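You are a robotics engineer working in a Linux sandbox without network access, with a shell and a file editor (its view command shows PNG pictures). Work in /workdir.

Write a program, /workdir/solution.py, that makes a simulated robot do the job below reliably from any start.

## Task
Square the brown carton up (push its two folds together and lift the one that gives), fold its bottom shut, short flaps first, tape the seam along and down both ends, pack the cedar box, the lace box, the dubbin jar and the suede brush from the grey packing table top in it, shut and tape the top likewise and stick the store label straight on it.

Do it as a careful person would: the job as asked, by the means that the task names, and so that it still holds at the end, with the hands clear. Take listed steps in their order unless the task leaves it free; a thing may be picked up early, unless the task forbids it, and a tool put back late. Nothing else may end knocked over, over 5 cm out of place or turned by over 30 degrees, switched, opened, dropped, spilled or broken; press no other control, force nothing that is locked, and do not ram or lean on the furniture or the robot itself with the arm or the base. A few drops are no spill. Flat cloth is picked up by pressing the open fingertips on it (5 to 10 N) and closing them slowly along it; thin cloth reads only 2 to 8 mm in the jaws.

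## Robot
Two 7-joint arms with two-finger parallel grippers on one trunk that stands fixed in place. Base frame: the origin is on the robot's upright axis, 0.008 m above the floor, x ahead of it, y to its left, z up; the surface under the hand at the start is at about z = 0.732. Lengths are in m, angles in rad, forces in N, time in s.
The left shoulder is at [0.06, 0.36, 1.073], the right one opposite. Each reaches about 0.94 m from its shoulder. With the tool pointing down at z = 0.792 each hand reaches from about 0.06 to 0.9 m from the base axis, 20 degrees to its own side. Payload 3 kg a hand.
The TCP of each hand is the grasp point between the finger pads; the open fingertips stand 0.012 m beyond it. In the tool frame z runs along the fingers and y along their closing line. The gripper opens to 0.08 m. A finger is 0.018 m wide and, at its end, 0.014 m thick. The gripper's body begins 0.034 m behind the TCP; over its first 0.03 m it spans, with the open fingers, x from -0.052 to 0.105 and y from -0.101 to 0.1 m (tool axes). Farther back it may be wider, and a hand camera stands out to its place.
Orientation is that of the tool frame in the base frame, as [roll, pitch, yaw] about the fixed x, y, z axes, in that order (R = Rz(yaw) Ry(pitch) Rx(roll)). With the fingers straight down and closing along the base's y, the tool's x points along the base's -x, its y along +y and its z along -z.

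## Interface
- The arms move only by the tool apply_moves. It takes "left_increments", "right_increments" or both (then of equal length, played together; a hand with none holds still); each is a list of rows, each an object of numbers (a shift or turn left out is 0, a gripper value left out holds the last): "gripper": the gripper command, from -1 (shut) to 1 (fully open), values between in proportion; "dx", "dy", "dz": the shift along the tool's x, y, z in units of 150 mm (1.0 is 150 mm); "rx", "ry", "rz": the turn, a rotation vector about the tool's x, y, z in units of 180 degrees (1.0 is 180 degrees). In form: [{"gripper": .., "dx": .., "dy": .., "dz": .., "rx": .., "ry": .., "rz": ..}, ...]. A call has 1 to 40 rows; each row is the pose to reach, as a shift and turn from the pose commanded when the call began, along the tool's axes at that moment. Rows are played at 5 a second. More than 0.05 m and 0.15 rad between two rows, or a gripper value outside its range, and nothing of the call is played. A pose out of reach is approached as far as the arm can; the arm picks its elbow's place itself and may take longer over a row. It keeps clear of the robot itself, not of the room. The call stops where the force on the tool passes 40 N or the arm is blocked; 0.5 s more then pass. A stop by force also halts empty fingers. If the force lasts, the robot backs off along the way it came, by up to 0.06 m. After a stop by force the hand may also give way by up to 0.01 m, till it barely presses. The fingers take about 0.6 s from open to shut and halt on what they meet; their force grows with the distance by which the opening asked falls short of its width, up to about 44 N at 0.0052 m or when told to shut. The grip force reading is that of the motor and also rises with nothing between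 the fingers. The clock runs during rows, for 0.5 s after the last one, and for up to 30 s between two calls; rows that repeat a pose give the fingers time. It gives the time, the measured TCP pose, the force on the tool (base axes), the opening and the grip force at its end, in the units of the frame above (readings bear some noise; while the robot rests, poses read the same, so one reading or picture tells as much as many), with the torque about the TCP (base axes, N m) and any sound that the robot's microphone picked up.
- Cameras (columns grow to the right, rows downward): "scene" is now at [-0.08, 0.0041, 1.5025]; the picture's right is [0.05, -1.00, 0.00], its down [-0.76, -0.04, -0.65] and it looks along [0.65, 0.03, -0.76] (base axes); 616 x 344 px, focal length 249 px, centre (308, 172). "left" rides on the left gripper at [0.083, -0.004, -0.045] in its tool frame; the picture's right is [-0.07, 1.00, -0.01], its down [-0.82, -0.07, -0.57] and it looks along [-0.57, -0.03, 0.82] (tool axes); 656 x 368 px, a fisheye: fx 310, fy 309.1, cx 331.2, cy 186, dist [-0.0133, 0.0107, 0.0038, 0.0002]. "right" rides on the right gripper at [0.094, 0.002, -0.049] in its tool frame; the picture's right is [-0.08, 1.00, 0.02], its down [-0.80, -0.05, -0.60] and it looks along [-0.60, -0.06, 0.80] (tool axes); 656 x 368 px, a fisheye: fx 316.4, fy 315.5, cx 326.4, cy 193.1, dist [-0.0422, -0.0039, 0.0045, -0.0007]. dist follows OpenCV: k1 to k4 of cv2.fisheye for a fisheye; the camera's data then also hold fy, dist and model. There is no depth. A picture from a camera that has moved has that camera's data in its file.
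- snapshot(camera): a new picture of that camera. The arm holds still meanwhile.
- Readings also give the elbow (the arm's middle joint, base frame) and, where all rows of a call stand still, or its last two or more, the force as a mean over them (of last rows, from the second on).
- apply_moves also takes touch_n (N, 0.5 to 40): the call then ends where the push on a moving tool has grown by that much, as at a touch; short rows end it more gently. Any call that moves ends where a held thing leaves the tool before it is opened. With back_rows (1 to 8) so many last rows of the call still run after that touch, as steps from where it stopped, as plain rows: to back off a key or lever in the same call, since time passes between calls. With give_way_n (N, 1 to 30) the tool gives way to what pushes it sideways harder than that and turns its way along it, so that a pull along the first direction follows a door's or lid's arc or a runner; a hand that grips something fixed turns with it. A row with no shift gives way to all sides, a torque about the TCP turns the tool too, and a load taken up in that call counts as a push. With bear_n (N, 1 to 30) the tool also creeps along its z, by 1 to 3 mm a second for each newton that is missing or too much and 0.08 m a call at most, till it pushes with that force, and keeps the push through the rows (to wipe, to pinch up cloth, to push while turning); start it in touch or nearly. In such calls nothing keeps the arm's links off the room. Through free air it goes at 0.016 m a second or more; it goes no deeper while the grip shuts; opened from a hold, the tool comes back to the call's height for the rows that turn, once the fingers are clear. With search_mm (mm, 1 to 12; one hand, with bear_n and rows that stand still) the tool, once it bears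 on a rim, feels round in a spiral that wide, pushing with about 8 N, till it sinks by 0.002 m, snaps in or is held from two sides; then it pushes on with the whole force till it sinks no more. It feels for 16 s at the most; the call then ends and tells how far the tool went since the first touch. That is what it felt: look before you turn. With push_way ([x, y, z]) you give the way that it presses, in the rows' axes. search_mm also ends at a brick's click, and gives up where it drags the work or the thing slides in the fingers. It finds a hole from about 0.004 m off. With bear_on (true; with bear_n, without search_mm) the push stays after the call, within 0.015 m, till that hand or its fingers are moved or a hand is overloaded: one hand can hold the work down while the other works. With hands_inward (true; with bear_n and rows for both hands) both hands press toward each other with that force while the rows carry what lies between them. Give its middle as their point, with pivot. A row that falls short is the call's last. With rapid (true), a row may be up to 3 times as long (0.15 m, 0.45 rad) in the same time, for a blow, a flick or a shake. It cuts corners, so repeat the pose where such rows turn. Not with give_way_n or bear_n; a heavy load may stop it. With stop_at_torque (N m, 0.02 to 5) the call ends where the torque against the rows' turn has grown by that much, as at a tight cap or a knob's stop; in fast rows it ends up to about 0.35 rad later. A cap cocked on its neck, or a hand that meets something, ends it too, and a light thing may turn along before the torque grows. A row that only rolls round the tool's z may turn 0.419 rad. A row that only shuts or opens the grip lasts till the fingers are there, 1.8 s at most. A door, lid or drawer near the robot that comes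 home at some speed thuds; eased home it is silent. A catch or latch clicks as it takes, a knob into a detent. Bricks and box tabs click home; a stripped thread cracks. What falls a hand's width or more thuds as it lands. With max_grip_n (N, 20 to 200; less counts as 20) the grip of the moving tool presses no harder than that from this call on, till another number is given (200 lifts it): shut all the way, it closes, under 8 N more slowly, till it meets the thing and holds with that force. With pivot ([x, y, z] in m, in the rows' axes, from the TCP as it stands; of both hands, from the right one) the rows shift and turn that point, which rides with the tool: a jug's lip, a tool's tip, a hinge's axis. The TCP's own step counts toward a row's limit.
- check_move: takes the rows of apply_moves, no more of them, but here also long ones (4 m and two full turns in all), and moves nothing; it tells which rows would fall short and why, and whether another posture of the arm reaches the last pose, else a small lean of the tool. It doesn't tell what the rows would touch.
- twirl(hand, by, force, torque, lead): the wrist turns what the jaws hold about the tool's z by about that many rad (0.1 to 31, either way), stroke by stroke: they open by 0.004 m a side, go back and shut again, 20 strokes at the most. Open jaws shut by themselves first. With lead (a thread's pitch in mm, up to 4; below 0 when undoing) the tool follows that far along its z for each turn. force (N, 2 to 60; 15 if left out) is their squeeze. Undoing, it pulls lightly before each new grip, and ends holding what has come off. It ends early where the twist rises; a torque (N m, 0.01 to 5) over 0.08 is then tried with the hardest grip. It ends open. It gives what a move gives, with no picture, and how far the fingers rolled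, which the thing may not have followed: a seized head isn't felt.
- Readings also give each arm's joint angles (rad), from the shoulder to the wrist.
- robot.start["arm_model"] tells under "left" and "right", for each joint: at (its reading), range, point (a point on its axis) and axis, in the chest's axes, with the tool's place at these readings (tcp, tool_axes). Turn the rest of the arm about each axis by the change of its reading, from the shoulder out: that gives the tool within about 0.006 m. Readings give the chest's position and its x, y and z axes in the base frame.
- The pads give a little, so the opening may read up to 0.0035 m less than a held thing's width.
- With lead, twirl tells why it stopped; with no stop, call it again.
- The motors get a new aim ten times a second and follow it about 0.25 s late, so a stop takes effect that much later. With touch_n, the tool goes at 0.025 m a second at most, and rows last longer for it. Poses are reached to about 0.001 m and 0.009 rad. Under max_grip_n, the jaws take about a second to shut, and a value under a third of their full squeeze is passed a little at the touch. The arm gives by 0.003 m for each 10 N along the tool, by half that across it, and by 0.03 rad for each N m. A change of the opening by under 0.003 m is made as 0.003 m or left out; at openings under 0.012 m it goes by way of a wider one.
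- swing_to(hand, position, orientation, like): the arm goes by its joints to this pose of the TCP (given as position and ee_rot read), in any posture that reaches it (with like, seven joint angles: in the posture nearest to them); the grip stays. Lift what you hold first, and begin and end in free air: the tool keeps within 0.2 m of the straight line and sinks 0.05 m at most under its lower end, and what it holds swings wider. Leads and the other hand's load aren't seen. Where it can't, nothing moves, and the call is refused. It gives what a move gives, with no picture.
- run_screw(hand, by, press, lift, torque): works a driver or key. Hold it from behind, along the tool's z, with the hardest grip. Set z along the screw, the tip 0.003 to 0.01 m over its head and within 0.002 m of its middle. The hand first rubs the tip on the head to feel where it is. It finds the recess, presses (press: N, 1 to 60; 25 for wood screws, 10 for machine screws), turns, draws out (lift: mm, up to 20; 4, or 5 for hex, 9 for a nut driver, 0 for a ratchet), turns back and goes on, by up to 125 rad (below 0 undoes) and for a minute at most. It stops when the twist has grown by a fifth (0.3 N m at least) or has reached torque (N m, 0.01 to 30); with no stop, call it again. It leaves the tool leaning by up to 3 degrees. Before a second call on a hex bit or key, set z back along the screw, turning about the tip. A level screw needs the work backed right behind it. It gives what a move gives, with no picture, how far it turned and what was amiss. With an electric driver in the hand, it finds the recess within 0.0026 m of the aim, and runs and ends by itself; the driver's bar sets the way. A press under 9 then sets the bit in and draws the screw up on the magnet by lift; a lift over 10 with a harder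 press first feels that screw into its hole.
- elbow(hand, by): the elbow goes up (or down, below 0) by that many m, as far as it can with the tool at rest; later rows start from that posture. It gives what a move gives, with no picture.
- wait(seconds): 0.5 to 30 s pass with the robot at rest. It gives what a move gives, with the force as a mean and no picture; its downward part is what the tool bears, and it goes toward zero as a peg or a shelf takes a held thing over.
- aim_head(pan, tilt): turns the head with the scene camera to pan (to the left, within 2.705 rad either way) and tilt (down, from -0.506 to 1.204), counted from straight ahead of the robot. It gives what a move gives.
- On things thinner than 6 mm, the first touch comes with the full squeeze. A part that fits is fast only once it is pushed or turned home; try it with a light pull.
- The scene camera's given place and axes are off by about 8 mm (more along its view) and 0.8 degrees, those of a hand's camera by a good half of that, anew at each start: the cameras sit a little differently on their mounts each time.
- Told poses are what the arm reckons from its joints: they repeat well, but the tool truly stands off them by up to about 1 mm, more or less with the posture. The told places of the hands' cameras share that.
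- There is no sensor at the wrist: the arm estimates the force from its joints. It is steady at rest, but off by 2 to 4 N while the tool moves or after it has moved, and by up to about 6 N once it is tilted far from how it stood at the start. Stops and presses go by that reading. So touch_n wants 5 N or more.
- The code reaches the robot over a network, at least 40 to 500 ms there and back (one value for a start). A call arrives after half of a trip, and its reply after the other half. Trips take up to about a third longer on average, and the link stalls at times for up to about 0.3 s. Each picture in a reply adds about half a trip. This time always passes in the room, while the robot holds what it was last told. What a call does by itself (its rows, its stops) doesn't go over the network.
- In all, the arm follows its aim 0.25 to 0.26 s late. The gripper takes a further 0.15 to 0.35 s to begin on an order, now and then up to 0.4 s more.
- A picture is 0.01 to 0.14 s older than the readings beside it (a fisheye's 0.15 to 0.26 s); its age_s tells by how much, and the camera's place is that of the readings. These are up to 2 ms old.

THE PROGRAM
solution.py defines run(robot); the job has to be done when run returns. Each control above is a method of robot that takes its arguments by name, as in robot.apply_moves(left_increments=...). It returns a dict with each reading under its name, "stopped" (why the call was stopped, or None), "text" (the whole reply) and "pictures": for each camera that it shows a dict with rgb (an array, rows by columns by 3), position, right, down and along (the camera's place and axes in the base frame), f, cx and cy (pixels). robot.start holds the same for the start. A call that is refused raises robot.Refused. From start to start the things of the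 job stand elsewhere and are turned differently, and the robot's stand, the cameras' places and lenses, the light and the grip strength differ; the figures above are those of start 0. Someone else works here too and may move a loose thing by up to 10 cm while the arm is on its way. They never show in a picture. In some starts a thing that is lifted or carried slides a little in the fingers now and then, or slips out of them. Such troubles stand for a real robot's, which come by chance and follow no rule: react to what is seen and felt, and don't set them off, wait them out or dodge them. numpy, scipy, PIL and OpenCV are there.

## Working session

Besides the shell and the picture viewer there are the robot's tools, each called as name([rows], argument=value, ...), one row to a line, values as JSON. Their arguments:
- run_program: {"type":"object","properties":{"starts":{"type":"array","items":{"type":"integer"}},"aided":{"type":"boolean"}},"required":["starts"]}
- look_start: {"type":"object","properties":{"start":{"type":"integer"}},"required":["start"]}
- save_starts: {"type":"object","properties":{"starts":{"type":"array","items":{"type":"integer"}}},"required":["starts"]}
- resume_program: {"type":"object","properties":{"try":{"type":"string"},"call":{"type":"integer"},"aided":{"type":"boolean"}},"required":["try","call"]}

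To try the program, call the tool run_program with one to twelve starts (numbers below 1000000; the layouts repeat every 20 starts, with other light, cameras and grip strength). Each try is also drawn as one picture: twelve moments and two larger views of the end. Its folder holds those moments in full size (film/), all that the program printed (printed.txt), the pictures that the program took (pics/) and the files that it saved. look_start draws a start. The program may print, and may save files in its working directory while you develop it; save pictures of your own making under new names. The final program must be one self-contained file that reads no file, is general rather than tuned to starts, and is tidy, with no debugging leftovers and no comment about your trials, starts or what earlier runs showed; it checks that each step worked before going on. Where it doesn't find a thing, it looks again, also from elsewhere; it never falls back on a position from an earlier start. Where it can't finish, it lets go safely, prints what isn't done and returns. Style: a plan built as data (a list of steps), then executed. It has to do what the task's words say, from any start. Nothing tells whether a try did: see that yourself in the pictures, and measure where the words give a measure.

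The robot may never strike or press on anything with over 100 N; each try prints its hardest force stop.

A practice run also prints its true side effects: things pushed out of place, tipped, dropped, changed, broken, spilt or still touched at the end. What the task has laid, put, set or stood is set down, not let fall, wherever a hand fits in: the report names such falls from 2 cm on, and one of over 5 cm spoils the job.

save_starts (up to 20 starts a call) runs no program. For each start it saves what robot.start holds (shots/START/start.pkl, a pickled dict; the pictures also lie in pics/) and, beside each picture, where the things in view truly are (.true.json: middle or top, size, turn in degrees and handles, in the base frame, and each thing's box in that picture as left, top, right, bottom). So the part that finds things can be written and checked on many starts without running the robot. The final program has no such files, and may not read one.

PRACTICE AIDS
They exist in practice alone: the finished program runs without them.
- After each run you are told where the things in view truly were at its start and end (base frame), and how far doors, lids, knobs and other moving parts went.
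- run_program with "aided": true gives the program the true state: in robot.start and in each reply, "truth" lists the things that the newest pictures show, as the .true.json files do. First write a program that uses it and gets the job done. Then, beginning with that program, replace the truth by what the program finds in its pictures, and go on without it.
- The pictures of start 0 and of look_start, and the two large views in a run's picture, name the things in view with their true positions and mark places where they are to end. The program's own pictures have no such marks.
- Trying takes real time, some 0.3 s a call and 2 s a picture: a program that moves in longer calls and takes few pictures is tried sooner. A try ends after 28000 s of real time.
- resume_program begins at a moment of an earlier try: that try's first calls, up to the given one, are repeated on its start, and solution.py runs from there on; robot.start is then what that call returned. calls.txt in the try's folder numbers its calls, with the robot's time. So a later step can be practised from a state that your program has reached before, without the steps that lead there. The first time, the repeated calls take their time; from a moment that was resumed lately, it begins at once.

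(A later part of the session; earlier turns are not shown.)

```bash
cd /workdir && cat src/40_camera.py src/45_shapes.py; cat dev/d.py dev/tr.py dev/rec.py dev/e40.py
```

```text
# ---------------------------------------------------------------- seeing

def ramp(x, low, high):
    return np.clip((x - low) / (high - low), 0, 1)


# How much a pixel is of a tint, from u = (r - g) / mean, w = (g - b) / mean and its light against the table's.
TINTS = {
    'grey': lambda u, w, light: ramp(np.hypot(u, w), 0.11, 0.04) * ramp(light, 0.35, 0.5),
    'tan': lambda u, w, light: ramp(w, 0.09, 0.22) * ramp(u, -0.06, 0.02) * ramp(u - w, 0.4, 0.2),
    'orange': lambda u, w, light: ramp(u + w, 0.75, 0.95) * ramp(w, 0.2, 0.35),
    'red': lambda u, w, light: ramp(u - w, 0.06, 0.3) * ramp(u, 0.05, 0.15),
    'scarlet': lambda u, w, light: ramp(u - w, 0.4, 0.7) * ramp(u, 0.4, 0.6),
    'blue': lambda u, w, light: ramp(-u - w, 0.08, 0.3) * ramp(w, 0.05, 0),
    'green': lambda u, w, light: ramp(w - u, 0.1, 0.35) * ramp(u, 0.02, -0.04) * ramp(w, 0, 0.08),
    'dark': lambda u, w, light: ramp(light, 0.85, 0.5) * ramp(np.hypot(u, w), 0.6, 0.35),
}
# Mixes of r, g and b in which a tint stands out against the table, shadows or not.
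CONTRASTS = {'tan': (0.4, 0.6, -1), 'red': (1, -1.5, 0.5), 'scarlet': (0.5, -1, 0.5), 'blue': (-0.7, -0.3, 1),
             'green': (-1, 1.5, -0.5), 'white': (0.15, 0.15, 0.15)}


class View:
    """One picture. The camera's place is corrected by its mounting error: a shift, then a turn (rad)."""

    def __init__(self, name, picture, errors, tool=None):
        self.name, self.errors, self.tool = name, errors, tool
        self.rgb = cv2.GaussianBlur(np.asarray(picture['rgb'], np.float32), (0, 0), 0.6)
        self.told_position = np.array(picture['position'], float)
        self.told_axes = np.array([picture['right'], picture['down'], picture['along']], float)
        self.focal = np.array([picture['f'], picture.get('fy', picture['f'])], float)
        self.centre = np.array([picture['cx'], picture['cy']], float)
        self.fisheye = np.r_[1, picture['dist']][::-1] if picture.get('model') == 'fisheye' else None
        self.grey = np.full(3, 150, np.float32)
        self.layers = {}

    @property
    def position(self):
        return self.told_position + self.errors[self.name][:3] @ self.told_axes

    @property
    def axes(self):
        return cv2.Rodrigues(self.errors[self.name][3:])[0] @ self.told_axes

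    def pixels(self, points):
        q = (np.asarray(points, float) - self.position) @ self.axes.T
        if self.fisheye is None:
            return q[..., :2] / np.maximum(q[..., 2:], 0.01) * self.focal + self.centre
        off_axis = np.arctan2(np.hypot(q[..., 0], q[..., 1]), q[..., 2])[..., None]
        radius = off_axis * np.polyval(self.fisheye, np.minimum(off_axis, 1.2) ** 2)
        return unit(q[..., :2]) * radius * self.focal + self.centre

    def shows(self, pixels, margin=1):
        inside = ((pixels > margin) & (pixels < np.array(self.rgb.shape[1::-1]) - 1 - margin)).all(-1)
        if self.fisheye is None:
            return inside
        return inside & (np.linalg.norm(pixels - self.centre, axis=-1) < 0.46 * self.rgb.shape[1] - margin)

    def balance(self, table_points):
        """Take the colour that most of these points have as neutral grey."""
        pixels = self.pixels(table_points)
        column, row = pixels[self.shows(pixels)].astype(int).T
        colours = self.rgb[row, column] + 1
        colours = colours[colours.mean(1) > 50]
        if len(colours) > 20:
            hues = colours / colours.mean(1, keepdims=True)
            near = np.linalg.norm(hues[::max(1, len(hues) // 100), None] - hues, axis=2) < 0.025
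            self.grey = np.median(colours[near[near.sum(1).argmax()]], axis=0)
            self.layers = {}

    def tint(self, name):
        if name not in self.layers:
            r, g, b = cv2.split(self.rgb / self.grey)
            light = (r + g + b) / 3 + 0.02
            self.layers[name] = TINTS[name]((r - g) / light, (g - b) / light, light)
        return self.layers[name]

    def contrast(self, name):
        return self.rgb @ (np.float32(CONTRASTS[name]) / self.grey)


def sample(image, pixels):
    return ndimage.map_coordinates(image, [pixels[..., 1], pixels[..., 0]], order=1, mode='nearest')


def tint_at(views, tint, points):
    """How much of that tint the views see at these points; nearer views count for more."""
    total, weights = 0, 1e-9
    for view in views:
        pixels = view.pixels(points)
        sight = view.position - points
        weight = view.shows(pixels) * np.abs(sight[..., 2]) / np.linalg.norm(sight, axis=-1) ** 3
        total, weights = total + weight * sample(view.tint(tint), pixels), weights + weight
    return total / weights


def lattice(e, s, z=0.0):
    return np.stack(np.broadcast_arrays(np.reshape(e, (-1, 1)), np.reshape(s, (1, -1)), z), -1).astype(float)


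def patch(length, width, z, e=0.0, s=0.0, count=(5, 3)):
    return lattice(e + length * np.linspace(-0.5, 0.5, count[0]), s + width * np.linspace(-0.5, 0.5, count[1]), z).reshape(-1, 3)


def border(length, width, z, count=(8, 5)):
    return np.vstack([patch(length, width, z, count=(count[0], 2)), patch(length, 0.6 * width, z, count=(2, count[1] - 2))])


def ring(radius, z, e=0.0, s=0.0, count=16):
    angles = np.arange(count) * 360 / count
    return np.column_stack([e + radius * cos(angles), s + radius * sin(angles), np.full(count, z)])


def search(views, marks, around, reach, turns, cell):
    """The place within reach (e, s) of another that best shows the marks (tint, weight, points), and its score."""
    pad = int(max(np.linalg.norm(points[:, :2], axis=1).max() for _, _, points in marks) / cell) + 1
    e, s = (np.arange(-int(r / cell) - pad, int(r / cell) + pad + 1) * cell for r in reach)
    maps = {key: tint_at(views, key[0], around.world(lattice(e, s, key[1]))).astype(np.float32)
            for key in {(tint, points[0, 2]) for tint, _, points in marks}}
    rows, columns = len(e) - 2 * pad, len(s) - 2 * pad
    best = (None, -np.inf)
    for turn in turns:
        score = np.zeros((rows, columns), np.float32)
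        for tint, weight, points in marks:
            for i, j, _ in np.rint(points @ rot(Z, turn).T / cell).astype(int) + pad:
                score += weight / len(points) * maps[tint, points[0, 2]][i:i + rows, j:j + columns]
        score = cv2.GaussianBlur(score, (0, 0), 0.6)
        i, j = np.unravel_index(score.argmax(), score.shape)
        if score[i, j] > best[1]:
            best = (around.shifted(e[i + pad], s[j + pad], turn=turn), float(score[i, j]))
    return best


def prism(base, rise):
    """A convex solid, as its two end faces."""
    return np.array([base, np.add(base, rise)], float)


def brick(low, high):
    (a, b, c), (d, e, f) = low, high
    return prism([(a, b, c), (d, b, c), (d, e, c), (a, e, c)], (0, 0, f - c))


def first_hit(solids, eye, points):
    """How far along the way from the eye to each point the solids are met (1: at the point, inf: never)."""
    first = np.full(points.shape[:-1], np.inf)
    for solid in solids:
        planes = ConvexHull(solid.reshape(-1, 3)).equations
        along = (points - eye) @ planes[:, :3].T + 1e-12
        cut = -(planes[:, :3] @ eye + planes[:, 3]) / along
        enters, leaves = np.where(along < 0, cut, 0).max(-1), np.where(along > 0, cut, np.inf).min(-1)
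        first = np.where(enters < leaves, np.minimum(first, enters), first)
    return first


def edge_samples(solids, spacing):
    """Points along the solids' edges, each as two corner numbers and the share of the way between them."""
    pairs, first = [], 0
    for solid in solids:
        n = solid.shape[1]
        for k in range(n):
            pairs += [(first + a, first + b) for a, b in ((k, (k + 1) % n), (n + k, n + (k + 1) % n), (k, n + k))]
        first += 2 * n
    corners = np.vstack([solid.reshape(-1, 3) for solid in solids])
    counts = [int(round(np.linalg.norm(corners[a] - corners[b]) / spacing)) for a, b in pairs]
    ends = np.repeat(pairs, counts, axis=0)
    return ends[:, 0], ends[:, 1], np.concatenate([(np.arange(n) + 0.5) / max(n, 1) for n in counts])[:, None]


def outline(view, solids, points, tangents, screens):
    """Which edge points lie on the solids' outline in that view, and the outward normals in the picture."""
    eye = view.position
    pixel = unit(np.cross(tangents, points - eye)) * np.linalg.norm(points - eye, axis=1)[:, None] / view.focal[0]
    covered = np.isfinite(first_hit(solids, eye, points + np.reshape([-2.5, -0.2, 0.2, 2.5], (4, 1, 1)) * pixel))
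    outward = (covered[0] & ~covered[2] & ~covered[3]) * 1.0 - (covered[3] & ~covered[1] & ~covered[0])
    pixels = view.pixels(points)
    chosen = np.flatnonzero((outward != 0) & view.shows(pixels, 4))
    if view.tool is not None:
        screens = screens + [solid @ view.tool.R.T + view.tool.p for solid in fingers(view.tool.width, 0.003)]
    chosen = chosen[first_hit(screens, eye, points[chosen]) > 1]
    return chosen, unit(view.pixels(points + outward[:, None] * pixel) - pixels)[chosen]


def nearest_edges(image, pixels, normals, span):
    """How many pixels outward of each point the image falls off most sharply, and whether it does at all."""
    offsets = np.arange(-round(span) - 1.5, round(span) + 1.6, 0.5)
    lines = pixels[:, None] + offsets[:, None] * normals[:, None]
    profile = sum(sample(image, lines + shift * (normals[:, None, ::-1] * [1, -1])) for shift in (-1.2, 0, 1.2)) / 3
    fall, offsets = profile[:, :-4] - profile[:, 4:], offsets[2:-2]
    peaks = (fall[:, 1:-1] >= fall[:, :-2]) & (fall[:, 1:-1] > fall[:, 2:])
    best = (peaks * fall[:, 1:-1] * np.exp(-0.5 * (offsets[1:-1] / span) ** 2)).argmax(1) + 1
    before, peak, after = (fall[np.arange(len(best)), best + k] for k in (-1, 0, 1))
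    shift = np.clip((after - before) / np.maximum(2 * peak - before - after, 1e-6), -1, 1) / 4
    return offsets[best] + shift, peak > max(0.025, 0.25 * np.percentile(peak, 75))


Fit = namedtuple('Fit', 'values agreement')


def fit_outline(views, shape, guess, doubt, tint, screens=(), spans=(0.02, 0.012, 0.006, 0.003, 0.002), loose=None):
    """Tune the values of shape(values), a list of solids, till their outline lies on the edges in the views.

    doubt tells how far each guess may be off. Cameras named in loose {name: doubt} have their errors tuned too.
    """
    loose = loose or {}
    errors = views[0].errors
    doubts = np.concatenate([doubt, *loose.values()])
    prior = np.r_[guess, np.zeros(6 * len(loose))]
    state = np.concatenate([guess, *(errors[name] for name in loose)])

    def corners_at(state):
        errors.update(zip(loose, state[len(guess):].reshape(-1, 6)))
        return np.vstack([solid.reshape(-1, 3) for solid in shape(state[:len(guess)])])

    a, b, share = edge_samples(shape(guess), np.ptp(corners_at(state), axis=0).max() / 30)
    agreement = 0.0
    for span in spans:
        corners, solids, matches = corners_at(state), shape(state[:len(guess)]), []
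        points = corners[a] + share * (corners[b] - corners[a])
        for view in views:
            chosen, normals = outline(view, solids, points, corners[b] - corners[a], list(screens))
            if len(chosen) > 3:
                scale = view.focal[0] / np.linalg.norm(points.mean(0) - view.position)
                pixels = view.pixels(points[chosen])
                offsets, found = nearest_edges(view.contrast(tint), pixels, normals, max(2.0, span * scale))
                matches.append((view, chosen, normals, pixels + offsets[:, None] * normals, found, max(0.6, span * scale / 4)))
        if not matches:
            break

        def misses(state):
            corners = corners_at(state)
            points = corners[a] + share * (corners[b] - corners[a])
            return np.concatenate([((view.pixels(points[chosen]) - targets) * normals).sum(1)
                                   for view, chosen, normals, targets, _, _ in matches])

        miss, found = misses(state), np.concatenate([m[4] for m in matches])
        leeway = np.concatenate([np.full(len(m[1]), m[5]) for m in matches])
        slopes = np.column_stack([(misses(state + 0.01 * nudge) - miss) / 0.01 for nudge in np.diag(doubts)])
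        change = np.zeros(len(state))
        for widening in (4, 3, 2, 1.5, 1, 1):
            weights = found / (1 + ((miss + slopes @ change) / (widening * leeway)) ** 2) ** 2
            change = -np.linalg.solve(slopes.T @ (weights[:, None] * slopes) + np.eye(len(state)),
                                      slopes.T @ (weights * miss) + (state - prior) / doubts)
        state = state + change * doubts
        agreement = float(np.mean(found & (np.abs(misses(state)) < 1.5)))
    return Fit(state[:len(guess)], agreement)


# ---------------------------------------------------------------- what things look like

def fingers(width, margin=0.0):
    """The two fingers in the tool frame."""
    inner, half = width / 2 - margin, 0.0095 + margin
    section = [(inner, TIP + margin), (inner + 0.014 + 2 * margin, TIP + margin), (inner + 0.024 + 2 * margin, -0.036), (inner, -0.036)]
    return [prism([(-half, side * y, z) for y, z in section], (2 * half, 0, 0)) for side in (1, -1)]


def carton_panels(angle, lower, upper):
    """Walls and flaps about the carton's middle, with the long walls along x and the creases between them along z.

    angle is that between the walls. lower and upper tell how far the flaps are folded in, in the order -y, +x, +y, -x.
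    """
    slant = SHORT / 2 * np.array([cos(angle), sin(angle), 0])
    corners = [-LONG / 2 * X - slant, LONG / 2 * X - slant, LONG / 2 * X + slant, -LONG / 2 * X + slant]
    panels = []
    for k, (start, end) in enumerate(zip(corners, corners[1:] + corners[:1])):
        along = unit(end - start)
        out = np.array([along[1], -along[0], 0])
        crease, slot = WALL / 2 - BOARD * (k % 2), (0.001, 0.004)[k % 2] * along
        panels.append(prism([start - crease * Z, end - crease * Z, end + crease * Z, start + crease * Z], BOARD * out))
        for up, fold in ((-Z, lower[k]), (Z, upper[k])):
            a, b = start + slot + crease * up, end - slot + crease * up
            reach = (FLAP - 0.001) * (cos(fold) * up - sin(fold) * out)
            panels.append(prism([a, b, b + reach, a + reach], BOARD * (cos(fold) * out + sin(fold) * up)))
    return panels


def lying_carton(angle):
    middle = (BOARD + SHORT / 2 * sin(angle)) * Z
    return [panel[..., [0, 2, 1]] + middle for panel in carton_panels(angle, [0] * 4, [0] * 4)]


FLAT_MARKS = [('tan', 1, patch(0.33, 0.21, FLAT_THICKNESS, count=(7, 5))),
              ('tan', -1, border(0.41, 0.29, FLAT_THICKNESS, count=(10, 8)))]


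"""offline access to src + recordings"""
import glob, pickle, sys, os, shutil
from PIL import Image
exec(''.join(open(f).read() for f in sorted(glob.glob('/workdir/src/[0-7]*.py'))))
np.set_printoptions(precision=4, suppress=True, linewidth=200)
def keep():
    for f in glob.glob('/workdir/runs/*/rec.pkl'):
        shutil.move(f, '/workdir/data/' + f.split('/')[-2] + '.pkl')
def recs(name):
    keep(); R = pickle.load(open(sorted(glob.glob(f'/workdir/data/{name}*.pkl'))[0], 'rb'))
    for r in R:
        if 'pic' in r: r['pic']['rgb'] = cv2.imdecode(r['pic']['rgb'], 1)
    return R
def save(ims, f='/tmp/a.png', cols=None):
    cols = cols or len(ims); w = max(i.shape[1] for i in ims); h = max(i.shape[0] for i in ims)
    W = np.zeros((h * ((len(ims) + cols - 1) // cols), w * cols, 3), np.uint8)
    for i, im in enumerate(ims):
        im = np.clip(im, 0, 255); W[(i // cols) * h:(i // cols) * h + im.shape[0], (i % cols) * w:(i % cols) * w + im.shape[1]] = im if im.ndim == 3 else im[..., None]
    Image.fromarray(W).save(f)
import json
def shot(k):
    S = pickle.load(open(f'/workdir/shots/{k}/start.pkl', 'rb')); T = {}
    for c in ('right', 'left', 'scene'):
        d = json.load(open(f'/workdir/shots/{k}/pics/000_{c}.true.json'))
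        for x in (d if isinstance(d, list) else d.get('things', d)): T[x['name']] = x
    return [dict(tag='park', cam=c, pic=S['pictures'][c], truth=T, tool=None if c == 'scene' else (np.array(S[c + '_position']), Rotation.from_euler('xyz', S[c + '_ee_rot']).as_matrix(), 0.08)) for c in ('left', 'right', 'scene')]
def views(R):
    E = {c: np.zeros(6) for c in ('left', 'right', 'scene')}
    return [View(r['cam'], r['pic'], E, r['tool'] and Pose(*r['tool'])) for r in R]
def alltruth(R): return {k: v for r in R for k, v in r['truth'].items()}
def true_flat(T):
    zt = T['red tape gun']['foot_top_z'][0]
    l, k = np.array(T['brown carton left wall']['centre']), np.array(T['brown carton back wall']['centre']); u = unit((k - l) * [1, 1, 0]); c = l + 0.11 * u; c[2] = zt
    return Place(c, heading(u))
def draw(v, solids, screens=(), im=None, sc=2, col=(0,255,255)):
    if im is None: im=cv2.resize(v.rgb,None,fx=sc,fy=sc,interpolation=cv2.INTER_CUBIC).clip(0,255).astype(np.uint8)
    a,b,sh=edge_samples(solids,0.006); C=np.vstack([s.reshape(-1,3) for s in solids]); P=C[a]+sh*(C[b]-C[a]); ch,n=outline(v,solids,P,C[b]-C[a],list(screens))
    for p in (v.pixels(P[ch])+.5)*sc-.5: cv2.circle(im,tuple(int(round(x)) for x in p),1,col,-1)
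    return im
# ---- dev helpers
import pickle
np.set_printoptions(precision=4, suppress=True, linewidth=170)
def truth(o):
    t = o.get('truth', [])
    if isinstance(t, dict): t = t.get('things', t)
    return {x['name']: x for x in t}
def allt(a, cams=('scene',)):
    d = {}
    for c in cams: d.update(truth(a.call('snapshot', camera=c)))
    return d
def fl(a, cams=('scene',), part='top flap'):
    d = allt(a, cams); c = d.get('brown carton', {})
    return ' '.join(f"{k.split()[2][0]}={v['now']:.0f}" for k, v in sorted(d.items()) if part in k) + f" {c.get('centre')} {c.get('yaw')} F {a.force('left').round()} {a.force('right').round()}"
REC = []
def rec(a, tag, cams):
    d = {}
    for c in cams:
        o = a.call('snapshot', camera=c); p = dict(o['pictures'][c]); p['rgb'] = cv2.imencode('.png', np.ascontiguousarray(p['rgb']))[1]
        REC.append(dict(tag=tag, cam=c, pic=p, tool=tuple(a.pose(c).jaws(a.width(c))) if c in HANDS else None, truth=truth(o))); d.update(truth(o))
    pickle.dump(REC, open('rec.pkl', 'wb'))
    return d
def run(robot):
    a = Arms(robot)
    a.both([Pose(np.array([0.38, 0.47 * SIDE[h], 1.15]), upright(180), 0.08) for h in HANDS], hold=1)
    d = rec(a, 'park', ('left', 'right', 'scene')); d = {**truth(robot.start), **d}
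    zt = d['red tape gun']['foot_top_z'][0]
    l, k = np.array(d['brown carton left wall']['centre']), np.array(d['brown carton back wall']['centre']); u = unit((k - l) * [1, 1, 0]); c = l + 0.11 * u; c[2] = zt
    w = np.cross(Z, unit(c * [1, 1, 0])); f = np.cross(w, Z)
    a.both([Pose(c + SIDE[h] * 0.17 * w - 0.04 * f + 0.3 * Z, leaning(-SIDE[h] * w, 5, SIDE[h] * w)) for h in HANDS], hold=1)
    rec(a, 'side', HANDS)
    a.both([Pose(c + SIDE[h] * 0.135 * w - 0.1 * f + 0.27 * Z, pointing(-Z, -f)) for h in HANDS], hold=1)
    rec(a, 'front', HANDS)
    p = Pose(c + 0.06 * Z, pointing(-Z, w), 0)
    a.move('right', Pose(np.array([0.45, c[1] - 0.4, 1.05]), upright(180)))
    a.move('left', p.moved(0.05 * Z), p.moved(-0.02 * Z)); t = a.move('left', p.moved(-0.055 * Z), step=0.002, touch_n=6)
    print(t, 'touch', round(a.pose('left').p[2] - zt, 4), a.force('left'), a.readings['stopped'][:200])
    a.bear('left', 8); print('bear', round(a.pose('left').p[2] - zt, 4), a.force('left'))
    a.move('left', p.moved(0.1 * Z))
    print({k: v for r in REC for k, v in r['truth'].items() if 'carton' not in k and k not in GOODS and 'gun' not in k and 'store label' not in k})
```

```bash
cd /workdir/dev && cat lib0.py sq.py e6.py e10.py e11.py e13.py e17.py
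```

```text
import numpy as np, cv2, json, pickle
from scipy.spatial.transform import Rotation as Rot, Slerp
np.set_printoptions(precision=4, suppress=True, linewidth=160)
X, Y, Z = np.eye(3)
def unit(v):
    v = np.asarray(v, float); return v / np.linalg.norm(v)
def rot(axis, deg): return Rot.from_rotvec(unit(axis) * np.radians(deg)).as_matrix()
def frame(z, y=None, x=None):
    z = unit(z)
    if y is not None:
        y = unit(np.asarray(y, float) - np.dot(y, z) * z); x = np.cross(y, z)
    else:
        x = unit(np.asarray(x, float) - np.dot(x, z) * z); y = np.cross(z, x)
    return np.column_stack([x, y, z])
DOWN = frame(-Z, y=Y)
class Stop(Exception): pass
class Bot:
    strict = True
    def __init__(s, robot):
        s.r = robot; s.last = robot.start; s.cmd = {}; s.grip = {}; s.n = 0
        for h in ('left', 'right'): s.cmd[h] = s.pose(h)
    def pose(s, h):
        return np.array(s.last[h + '_position']), Rot.from_euler('xyz', s.last[h + '_ee_rot']).as_matrix()
    def note(s, o):
        s.last = {**s.last, **o}; return o
    def rows(s, paths, step=0.03, turn=0.12, hold=0):
        """paths: hand -> list of (p, R, grip)"""
        n = len(next(iter(paths.values())))
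        cur = {h: s.cmd[h] for h in paths}; out = {h: [] for h in paths}
        for i in range(n):
            k = 1
            for h in paths:
                p, R, g = paths[h][i]; p0, R0 = cur[h]
                k = max(k, int(np.ceil(np.linalg.norm(p - p0) / step - 1e-9)), int(np.ceil(Rot.from_matrix(R0.T @ R).magnitude() / turn - 1e-9)))
            for h in paths:
                p, R, g = paths[h][i]; p0, R0 = cur[h]; rv = Rot.from_matrix(R0.T @ R).as_rotvec()
                for j in range(1, k + 1):
                    out[h].append((p0 + (p - p0) * j / k, R0 @ Rot.from_rotvec(rv * j / k).as_matrix(), g))
                cur[h] = (p, R)
        for h in out: out[h] += [out[h][-1]] * hold
        return out
    def enc(s, h, rows):
        p0, R0 = s.cmd[h]; res = []
        for p, R, g in rows:
            d = R0.T @ (p - p0) / 0.15; r = Rot.from_matrix(R0.T @ R).as_rotvec() / np.pi
            row = dict(zip(('dx', 'dy', 'dz', 'rx', 'ry', 'rz'), map(float, [*d, *r])))
            if g is not None: row['gripper'] = float(np.clip(g / 0.04 - 1, -1, 1))
            res.append(row)
        return res
    def go(s, left=None, right=None, step=0.03, turn=0.12, hold=0, **kw):
        paths = {h: [(np.array(w[0], float), w[1], w[2] if len(w) > 2 else None) for w in p] for h, p in (('left', left), ('right', right)) if p is not None}
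        rows = s.rows(paths, step, turn, hold); n = len(next(iter(rows.values()))); i = 0
        while i < n:
            j = min(n, i + 40)
            while j > i + 1 and any(Rot.from_matrix(s.cmd[h][1].T @ r[1]).magnitude() > 2.9 for h in rows for r in rows[h][i:j]): j -= 1
            o = s.note(s.r.apply_moves(**{h + '_increments': s.enc(h, rows[h][i:j]) for h in rows}, **kw))
            for h in rows:
                s.cmd[h] = rows[h][j - 1][:2]
                p, R = s.pose(h)
                if o['stopped'] or np.linalg.norm(p - s.cmd[h][0]) > 0.025 or Rot.from_matrix(R.T @ s.cmd[h][1]).magnitude() > 0.08:
                    print('  !!', h, 'stopped', (o['stopped'] or '')[:90], 'err', p - s.cmd[h][0], round(Rot.from_matrix(R.T @ s.cmd[h][1]).magnitude(), 3), '')
                    s.cmd[h] = (p, R)
            if o['stopped'] and 'left the tool' in o['stopped'] and all(o[h + '_gripper_width'] > 0.002 for h in rows):
                i += int(o['stopped'].split('row ')[1].split()[0]) - 1; continue
            if o['stopped'] and 'touch_n' not in kw and s.strict: raise Stop()
            if o['stopped']: break
            i = j
        return o
    def swing(s, h, p, R, like=None):
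        kw = {} if like is None else {'like': list(map(float, like))}
        o = s.note(s.r.swing_to(hand=h, position=list(map(float, p)), orientation=list(map(float, Rot.from_matrix(R).as_euler('xyz'))), **kw))
        s.cmd[h] = s.pose(h); return o
    def snap(s, cam):
        return s.note(s.r.snapshot(camera=cam))['pictures'][cam]
    def show(s, tag=''):
        o = s.last
        print(f"[{tag}] t={o['time_s']}", *[f"{h[0]}: p={np.array(o[h+'_position'])} F={np.array(o[h+'_ft_force']).round(1)} w={o[h+'_gripper_width']}" for h in ('left', 'right')])
def truth(o):
    t = o['truth']
    if isinstance(t, dict): t = t.get('things', t)
    return {x['name']: x for x in t}
def allt(b, cams=('scene',)):
    d = {}
    for c in cams:
        b.snap(c); d.update(truth(b.last))
    return d
def angles(d):
    s = ' '.join(f"{''.join(w[0] for w in k.split()[2:])}={v['now']:.0f}" for k, v in sorted(d.items()) if 'now' in v)
    c = d.get('brown carton')
    return s + (f" | carton {c['centre']} yaw {c['yaw']} tilt {c['tilt']} size {c['size']}" if c else '')

def ang(b, cams=('scene',)):
    d = allt(b, cams)
    s = ' '.join(f"{''.join(w[0] for w in k.split()[2:])}={v['now']:.0f}" for k, v in sorted(d.items()) if 'now' in v and abs(v['now']) > 0.5 and ('wall' not in k or 'left' in k))
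    c = d.get('brown carton')
    return s + (f" | {c['centre']} yaw {c['yaw']:.0f} tilt {c['tilt']}" if c else '')
CAMP = {'left': np.array([0.083, -0.004, -0.045]), 'right': np.array([0.094, 0.002, -0.049])}
CAMR = {'left': np.array([[-0.07, 1, -0.01], [-0.82, -0.07, -0.57], [-0.57, -0.03, 0.82]]), 'right': np.array([[-0.08, 1, 0.02], [-0.8, -0.05, -0.6], [-0.6, -0.06, 0.8]])}
def lookpose(h, eye, at, down=Z):
    """tool pose that puts the camera at eye, looking at `at`, picture-down ~ down"""
    Rc = frame(np.asarray(at, float) - eye, y=down)
    Ct = frame(CAMR[h][2], y=CAMR[h][1])
    R = Rc @ Ct.T
    return np.asarray(eye, float) - R @ CAMP[h], R
def cen(d, k): return np.array(d['brown carton' + (' ' + k if k else '')]['centre'])
def lean(d, deg, x): return frame(d * np.sin(np.radians(deg)) - Z * np.cos(np.radians(deg)), x=x)
def gunpose(roller, e, p, dz=0.004):
    s = np.cross(Z, e); G = rot(s, p) @ np.column_stack([e, Z, -s]); o = roller - G @ [0.141, -0.05, 0]
    return o, G, o + G @ [-0.048, -0.017, dz], G @ DOWN
def arc(H, n, a, r, off=0.0175):
    s, c = np.sin(np.radians(a)), np.cos(np.radians(a))
    return H + r * (s * n + c * Z) + off * (-c * n + s * Z)
def FF(b): return np.round(b.last['left_ft_force']), np.round(b.last['right_ft_force'])
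def open_tube(b, A, u, zt, top=130):
    A = np.array([A[0], A[1], zt]); B = A + 0.37 * u
    def RLf(tl): return frame(u * np.sin(np.radians(tl)) - Z * np.cos(np.radians(tl)), x=-u)
    def RRf(tl): return frame(-u * np.sin(np.radians(tl)) - Z * np.cos(np.radians(tl)), x=u)
    def poses(th, sq, up=0.0, ta=7, tb=12):
        t = np.radians(th); Ra, Rb = RLf(ta), RRf(tb)
        pa = A + (up + 0.018 * np.sin(np.radians(ta)) - 0.0005) * Z + sq / 2 * u
        pb = A + u * (0.22 + 0.15 * np.cos(t) - sq / 2) + Z * (0.0015 + 0.15 * np.sin(t) + up)
        return (pa + Ra @ [0.009, 0, -0.0115], Ra, 0), (pb + Rb @ [0.009, 0, -0.0115], Rb, 0)
    def run(w, **k):
        b.go(left=[x[0] for x in w], right=[x[1] for x in w], **k)
    run([poses(2, -0.03, 0.1), poses(2, -0.02, 0.03)]); run([poses(2, -0.015, 0.005)], step=0.008)
    run([poses(2, -0.012), poses(2, 0.012)], step=0.002, hold=1)
    run([poses(5, 0.016), poses(10, 0.02)], step=0.004, hold=2); print(b.last['left_ft_force'], ang(b))
    run([poses(20, 0.012), poses(30, 0.008), poses(45, 0.005)], step=0.008, hold=1); print(b.last['left_ft_force'], ang(b))
    A0 = A + 0.0035 * Z
    def st(th, phi, tl, tr, sq, lift=0.0):
        d = np.sqrt(0.22 ** 2 + 0.15 ** 2 + 2 * 0.22 * 0.15 * np.cos(np.radians(th))) - sq
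        a = np.degrees(np.arctan2(0.15 * np.sin(np.radians(th)), 0.22 + 0.15 * np.cos(np.radians(th))))
        e = u * np.cos(np.radians(phi)) + Z * np.sin(np.radians(phi)); t = np.radians(max(a - phi, 0))
        pa = A0 + Z * (0.22 * np.sin(t) + lift) + u * (0.22 - 0.22 * np.cos(t)); pb = pa + d * e
        Ra, Rb = RLf(tl), RRf(tr)
        return (pa + Ra @ [0.009, 0, -0.010], Ra, 0), (pb + Rb @ [0.009, 0, -0.0095], Rb, 0)
    def mv(*aa, **k):
        run([st(*a) for a in aa], step=0.008, **k)
        print(aa[-1], b.last['left_ft_force'], b.last['right_ft_force'], ang(b))
    mv((55, 12, 12, 12, 0.003, 0.004), (70, 5, 20, 12, 0.002, 0.006), (90, 0, 25, 12, 0.001, 0.008))
    mv((105, 0, 30, 12, 0, 0.008), (120, 0, 35, 12, 0, 0.008), (top, 0, 42, 12, 0, 0.008))
    return mv
def set_down(b, mv, u):
    mv((120, 0, 35, 10, 0, 0.008), (105, 0, 30, 10, 0, 0.006), (90, 10, 25, 10, 0, 0.004), (82, 20, 22, 10, 0, 0.003), (78, 30, 20, 10, 0, 0.003))
    mv((62, 25, 15, 10, -0.004, 0.003))
    l, r = b.cmd['left'], b.cmd['right']
    b.go(left=[(l[0] - 0.02 * u + 0.01 * Z, l[1]), (l[0] - 0.04 * u + 0.2 * Z, l[1])], right=[(r[0] + 0.03 * u, r[1]), (r[0] + 0.04 * u + 0.1 * Z, r[1])])
def run(robot):
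    b = Bot(robot); d = allt(b)
    c = d['brown carton']; zt = c['foot_top_z'][0]
    u = rot(Z, c['yaw']) @ X; v = np.cross(Z, u)
    f = d['brown carton back bottom flap']; fc = np.array(f['centre'])
    p = fc - 0.018 * v
    R = frame(v, y=-Z); Rd = frame(-Z, y=-v)
    b.go(right=[(p - 0.08 * v + 0.15 * Z, Rd, 0.04), (p - 0.06 * v + 0.05 * Z, R, 0.04), (p - 0.05 * v, R, 0.04)]); b.show('pre'); print(b.last['right_joint angles'])
    b.go(right=[(p, R, 0.04)], step=0.015); b.go(right=[(p, R, 0.0)], hold=4); b.show('pinch')
    path = []
    for a in range(10, 91, 10):
        s, cs = np.sin(np.radians(a)), np.cos(np.radians(a)); hb = p[2] - zt
        piv = p + 0.233 * v * (1 - 0.6 * a / 90); piv[2] = zt + 0.015 * s
        path.append((piv - v * (0.233 * cs) + v * hb * s * 0.5 + Z * (0.233 * s + hb * cs), rot(-u, a) @ R, 0.0))
    b.go(right=path[:4], step=0.015); print(ang(b))
    b.go(right=path[4:], step=0.015); print(ang(b))
    q = path[-1][0].copy(); q[2] = zt + 0.233
    b.go(right=[(q, Rd, 0.0)], step=0.004, hold=3); b.show('down'); print(ang(b))
    b.go(right=[(q, Rd, 0.04)], hold=3); b.go(right=[(q + 0.1 * Z, Rd, 0.04)]); b.go(right=[([0.45, -0.3, 1.15], Rd, 0.04)])
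    print(angles(allt(b, ('scene', 'left'))))
def cen(d, k): return np.array(d['brown carton' + (' ' + k if k else '')]['centre'])
def run(robot):
    b = Bot(robot); d = allt(b, ('scene', 'left'))
    L, Rr = cen(d, 'left wall'), cen(d, 'right wall'); u = unit(Rr - L); v = np.cross(Z, u)
    def pose(W, n, a, r=0.042, off=0.0175, t=42):
        s, c = np.sin(np.radians(a)), np.cos(np.radians(a)); H = W + 0.002 * n + 0.047 * Z - 0.008 * v
        R = frame(n * np.sin(np.radians(t)) - Z * np.cos(np.radians(t)), x=-v)
        return (H + r * (s * n + c * Z) + off * (-c * n + s * Z), R, 0)
    def mv(aa, **k):
        b.go(left=[pose(L, u, a, **k) for a in aa], right=[pose(Rr, -u, a, **k) for a in aa], step=0.012, hold=2)
    mv([0], off=0.03)
    for a in (90, 90, 110, 120, 130, 140):
        mv(list(range(20, a, 15)) + [a]); print(a, b.last['left_ft_force'], b.last['right_ft_force'], ang(b))
        if max(np.linalg.norm(b.last[h + '_ft_force']) for h in ('left', 'right')) > 22: break
        mv(range(a, 29, -15)); print('   rel', ang(b))
    mv(range(a, -1, -15)); mv([0], off=0.04); print('   rel', ang(b))
    b.go(left=[pose(L, u, 0, r=0.15, off=0.08)], right=[pose(Rr, -u, 0, r=0.15, off=0.08)])
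def shut_paths(top, e):
    s = np.cross(Z, e); Rh = lean(e, 0, s); R1 = lean(s, 60, -e); R2 = lean(e, 40, e)
    hold = [(top + 0.036 * s + z * Z, Rh, 0.08) for z in (0.13, 0.05, 0.008)]
    H1 = top - 0.075 * s + 0.07 * e; H2 = top + 0.075 * s - 0.06 * e
    f1 = [(arc(H1, s, 0, 0.06, 0.04), R1, 0)] + [(arc(H1, s, a, np.interp(a, [0, 30, 90], [0.06, 0.06, 0.04])), R1, 0) for a in range(0, 91, 15)]
    f2 = [(arc(H2, -s, 0, 0.066, 0.04), R2, 0)] + [(arc(H2, -s, a, np.interp(a, [0, 45, 90], [0.066, 0.066, 0.075])), R2, 0) for a in range(0, 91, 15)]
    return hold, f1, f2
def run(robot):
    b = Bot(robot); d = allt(b, ('scene', 'left'))
    L, Rr = cen(d, 'left wall'), cen(d, 'right wall'); u = unit(Rr - L); v = np.cross(Z, u); c = (L + Rr) / 2
    p = cen(d, 'back bottom flap') + 0.018 * Z; R = lean(u, 0, -u)
    b.go(left=[([0.45, 0.35, 1.1], DOWN, 0.08)], right=[(p + 0.1 * Z - 0.1 * v + 0.1 * u, R, 0.04)])
    b.go(right=[(p + 0.08 * Z, R, 0.04)]); b.go(right=[(p, R, 0.04)], step=0.015); b.go(right=[(p, R, 0)], hold=4)
    Q = rot(Z, -np.degrees(np.arctan2(u[1], u[0]))); c2 = np.array([0.62, 0, c[2]]); p2 = c2 + Q @ (p - c)
    b.go(right=[(p + 0.02 * Z, R, 0), (p2 + 0.02 * Z, Q @ R, 0)], step=0.02); b.go(right=[(p2, Q @ R, 0)], step=0.004, hold=1)
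    b.go(right=[(p2, Q @ R, 0.03)], hold=3); b.go(right=[(p2 + 0.1 * Z, Q @ R, 0.03), ([0.6, -0.25, 1.08], DOWN, 0)])
    d = allt(b, ('scene', 'left')); print(angles(d))
    L, Rr = cen(d, 'left wall'), cen(d, 'right wall'); e = unit(Rr - L); s = np.cross(Z, e); top = (L + Rr) / 2 + 0.0505 * Z; print(top, e)
    hold, f1, f2 = shut_paths(top, e)
    b.go(left=hold[:2], right=[(f1[0][0] - 0.05 * s, *f1[0][1:]), f1[0]]); b.go(left=hold[2:], step=0.01, hold=2); print('hold', *FF(b), ang(b))
    for w in f1[1:]:
        b.go(right=[w], step=0.01, hold=1); print(*FF(b), ang(b))
    b.go(right=[(f1[-1][0] - 0.003 * Z, *f1[-1][1:])], hold=1)
    b.go(left=[hold[0], (f2[0][0] + 0.08 * Z, *f2[0][1:]), f2[0]]); print('free', *FF(b), ang(b))
    for w in f2[1::2]:
        b.go(left=[w], step=0.01, hold=1); print(*FF(b), ang(b))
    b.go(left=[(f2[-1][0] - 0.006 * Z, *f2[-1][1:])], step=0.003, hold=1)
    b.go(right=[(f1[-1][0] + 0.03 * Z - 0.02 * s, *f1[-1][1:]), ([0.6, -0.3, 1.05], DOWN, 0.06)]); print(*FF(b), angles(allt(b, ('scene', 'left'))))
def shut_paths(top, e):
    s = np.cross(Z, e); Rh = lean(e, 0, s); R1 = lean(rot(Z, -15) @ s, 33, rot(Z, -15) @ -s)
    hold = lambda z: (top + 0.038 * s + z * Z, Rh, 0.08)
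    H1 = top - 0.075 * s + 0.065 * e; H2 = top + 0.075 * s - 0.065 * e
    f1 = lambda a, off=0.0: (arc(H1, s, a, np.interp(a, [0, 12, 35, 55, 90], [0.083, 0.079, 0.077, 0.074, 0.070]), off + np.interp(a, [0, 40, 55, 90], [0.0, 0.0035, 0.0045, 0.014])) - R1 @ [-0.009, 0, 0.011], R1, 0)
    def f2(a, off=0.0):
        R = rot(e, -np.interp(a, [0, 50, 85], [33, 30, 0])) @ lean(e, 30, -e)
        return (arc(H2, -s, a, np.interp(a, [0, 12, 35, 55, 90], [0.077, 0.074, 0.074, 0.075, 0.075]), off + 0.0035) - R @ [0.009, 0, 0.011], R, 0)
    return hold, f1, f2
def run(robot):
    b = Bot(robot); d = allt(b, ('scene', 'left'))
    L, Rr = cen(d, 'left wall'), cen(d, 'right wall'); e = unit(Rr - L); s = np.cross(Z, e); top = (L + Rr) / 2 + 0.0505 * Z; print(top, e)
    hold, f1, f2 = shut_paths(top, e)
    b.go(left=[hold(0.13), hold(0.05)], right=[f1(0, 0.06), f1(0, 0.025)]); b.go(left=[hold(0.004)], step=0.01)
    b.go(right=[f1(a) for a in (0, 12, 24, 36, 48)], step=0.006, hold=1); b.go(left=[hold(0.13)], step=0.015)
    b.go(right=[f1(a) for a in (60, 75, 90)] + [f1(90, -0.005)], step=0.006, hold=1); print(*FF(b), ang(b))
    b.go(left=[(f2(0, 0.03)[0] + 0.08 * Z, *f2(0)[1:]), f2(0, 0.03)])
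    for a in (0, 24, 48, 72, 90):
        b.go(left=[f2(max(a - 12, 0)), f2(a)], step=0.006, turn=0.06, hold=1); print(a, *FF(b), ang(b))
    b.go(left=[f2(90, -0.008)], step=0.003, hold=1)
    b.go(right=[(f1(90)[0] + 0.03 * Z - 0.02 * s, *f1(90)[1:]), ([0.58, -0.33, 1.0], DOWN, 0.06)]); d = allt(b, ('scene', 'left', 'right')); print(*FF(b), angles(d))
    g = d['red tape gun']; G = rot(Z, g['yaw']); R = G @ DOWN; p = np.array(g['centre']) + G @ [-0.048, -0.017, 0.004]
    b.go(right=[(p + 0.1 * Z, R, 0.06), (p + 0.03 * Z, R, 0.06)]); b.go(right=[(p, R, 0.06)], step=0.006); b.go(right=[(p, R, 0)], hold=4)
    b.go(right=[(p + 0.2 * Z, R, 0)]); print(b.last['right_gripper_width'])
    b.go(right=[(*gunpose(top + 0.15 * e - 0.2 * s + 0.03 * Z, e, 88)[2:], 0), (*gunpose(top + 0.15 * e + 0.0 * Z, e, 88)[2:], 0)], hold=2); d = allt(b, ('scene', 'left')); print(*FF(b), d['red tape gun'], b.last['right_joint angles'])
def run(robot):
    b = Bot(robot); zt = 0.737
    G = rot(Z, -44); R = G @ DOWN; p = np.array([0.55, -0.37, 0.766]) + G @ [-0.048, -0.017, 0.004]
    b.go(right=[(p + 0.2 * Z, R, 0), (p + 0.02 * Z, R, 0)]); b.go(right=[(p, R, 0)], step=0.002, hold=2); print(*FF(b)); b.go(right=[(p, R, 0.06)], hold=3); b.go(right=[(p + 0.2 * Z, R, 0.08)])
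    b.swing('left', [0.55, 0.3, 1.05], DOWN)
    d = allt(b); print(d['red tape gun'])
    e = rot(Z, 1) @ X; s = np.cross(Z, e); piv = np.array([0.6285, -0.004, 0.846])
    def mv(*aa, **k):
        b.go(left=[flip_pose(piv + z * Z, e, th, sq, side=1) for z, th, sq in aa], right=[flip_pose(piv + z * Z, e, th, sq, side=-1) for z, th, sq in aa], **k)
    mv((0.15, 0, -0.04), (0.03, 0, -0.02), (0, 0, -0.008)); mv((0, 0, 0.002), step=0.002, hold=2); print(*FF(b), ang(b))
    mv((0.07, 0, 0.002), step=0.015, hold=1); print(*FF(b), ang(b))
    for t0 in (0, 45, 90, 135):
        mv(*[(0.07, t, 0.002) for t in range(t0 + 15, t0 + 46, 15)], turn=0.1, hold=1); print(*FF(b), ang(b))
    z = zt + 0.07 - 0.846
    mv((z + 0.012, 180, 0.002), step=0.015); mv((z, 180, 0.002), step=0.002, hold=2); print(*FF(b), ang(b))
    mv((z, 180, -0.02), step=0.01); mv((z + 0.18, 180, -0.06)); d = allt(b, ('scene', 'left', 'right')); print(angles(d))
```

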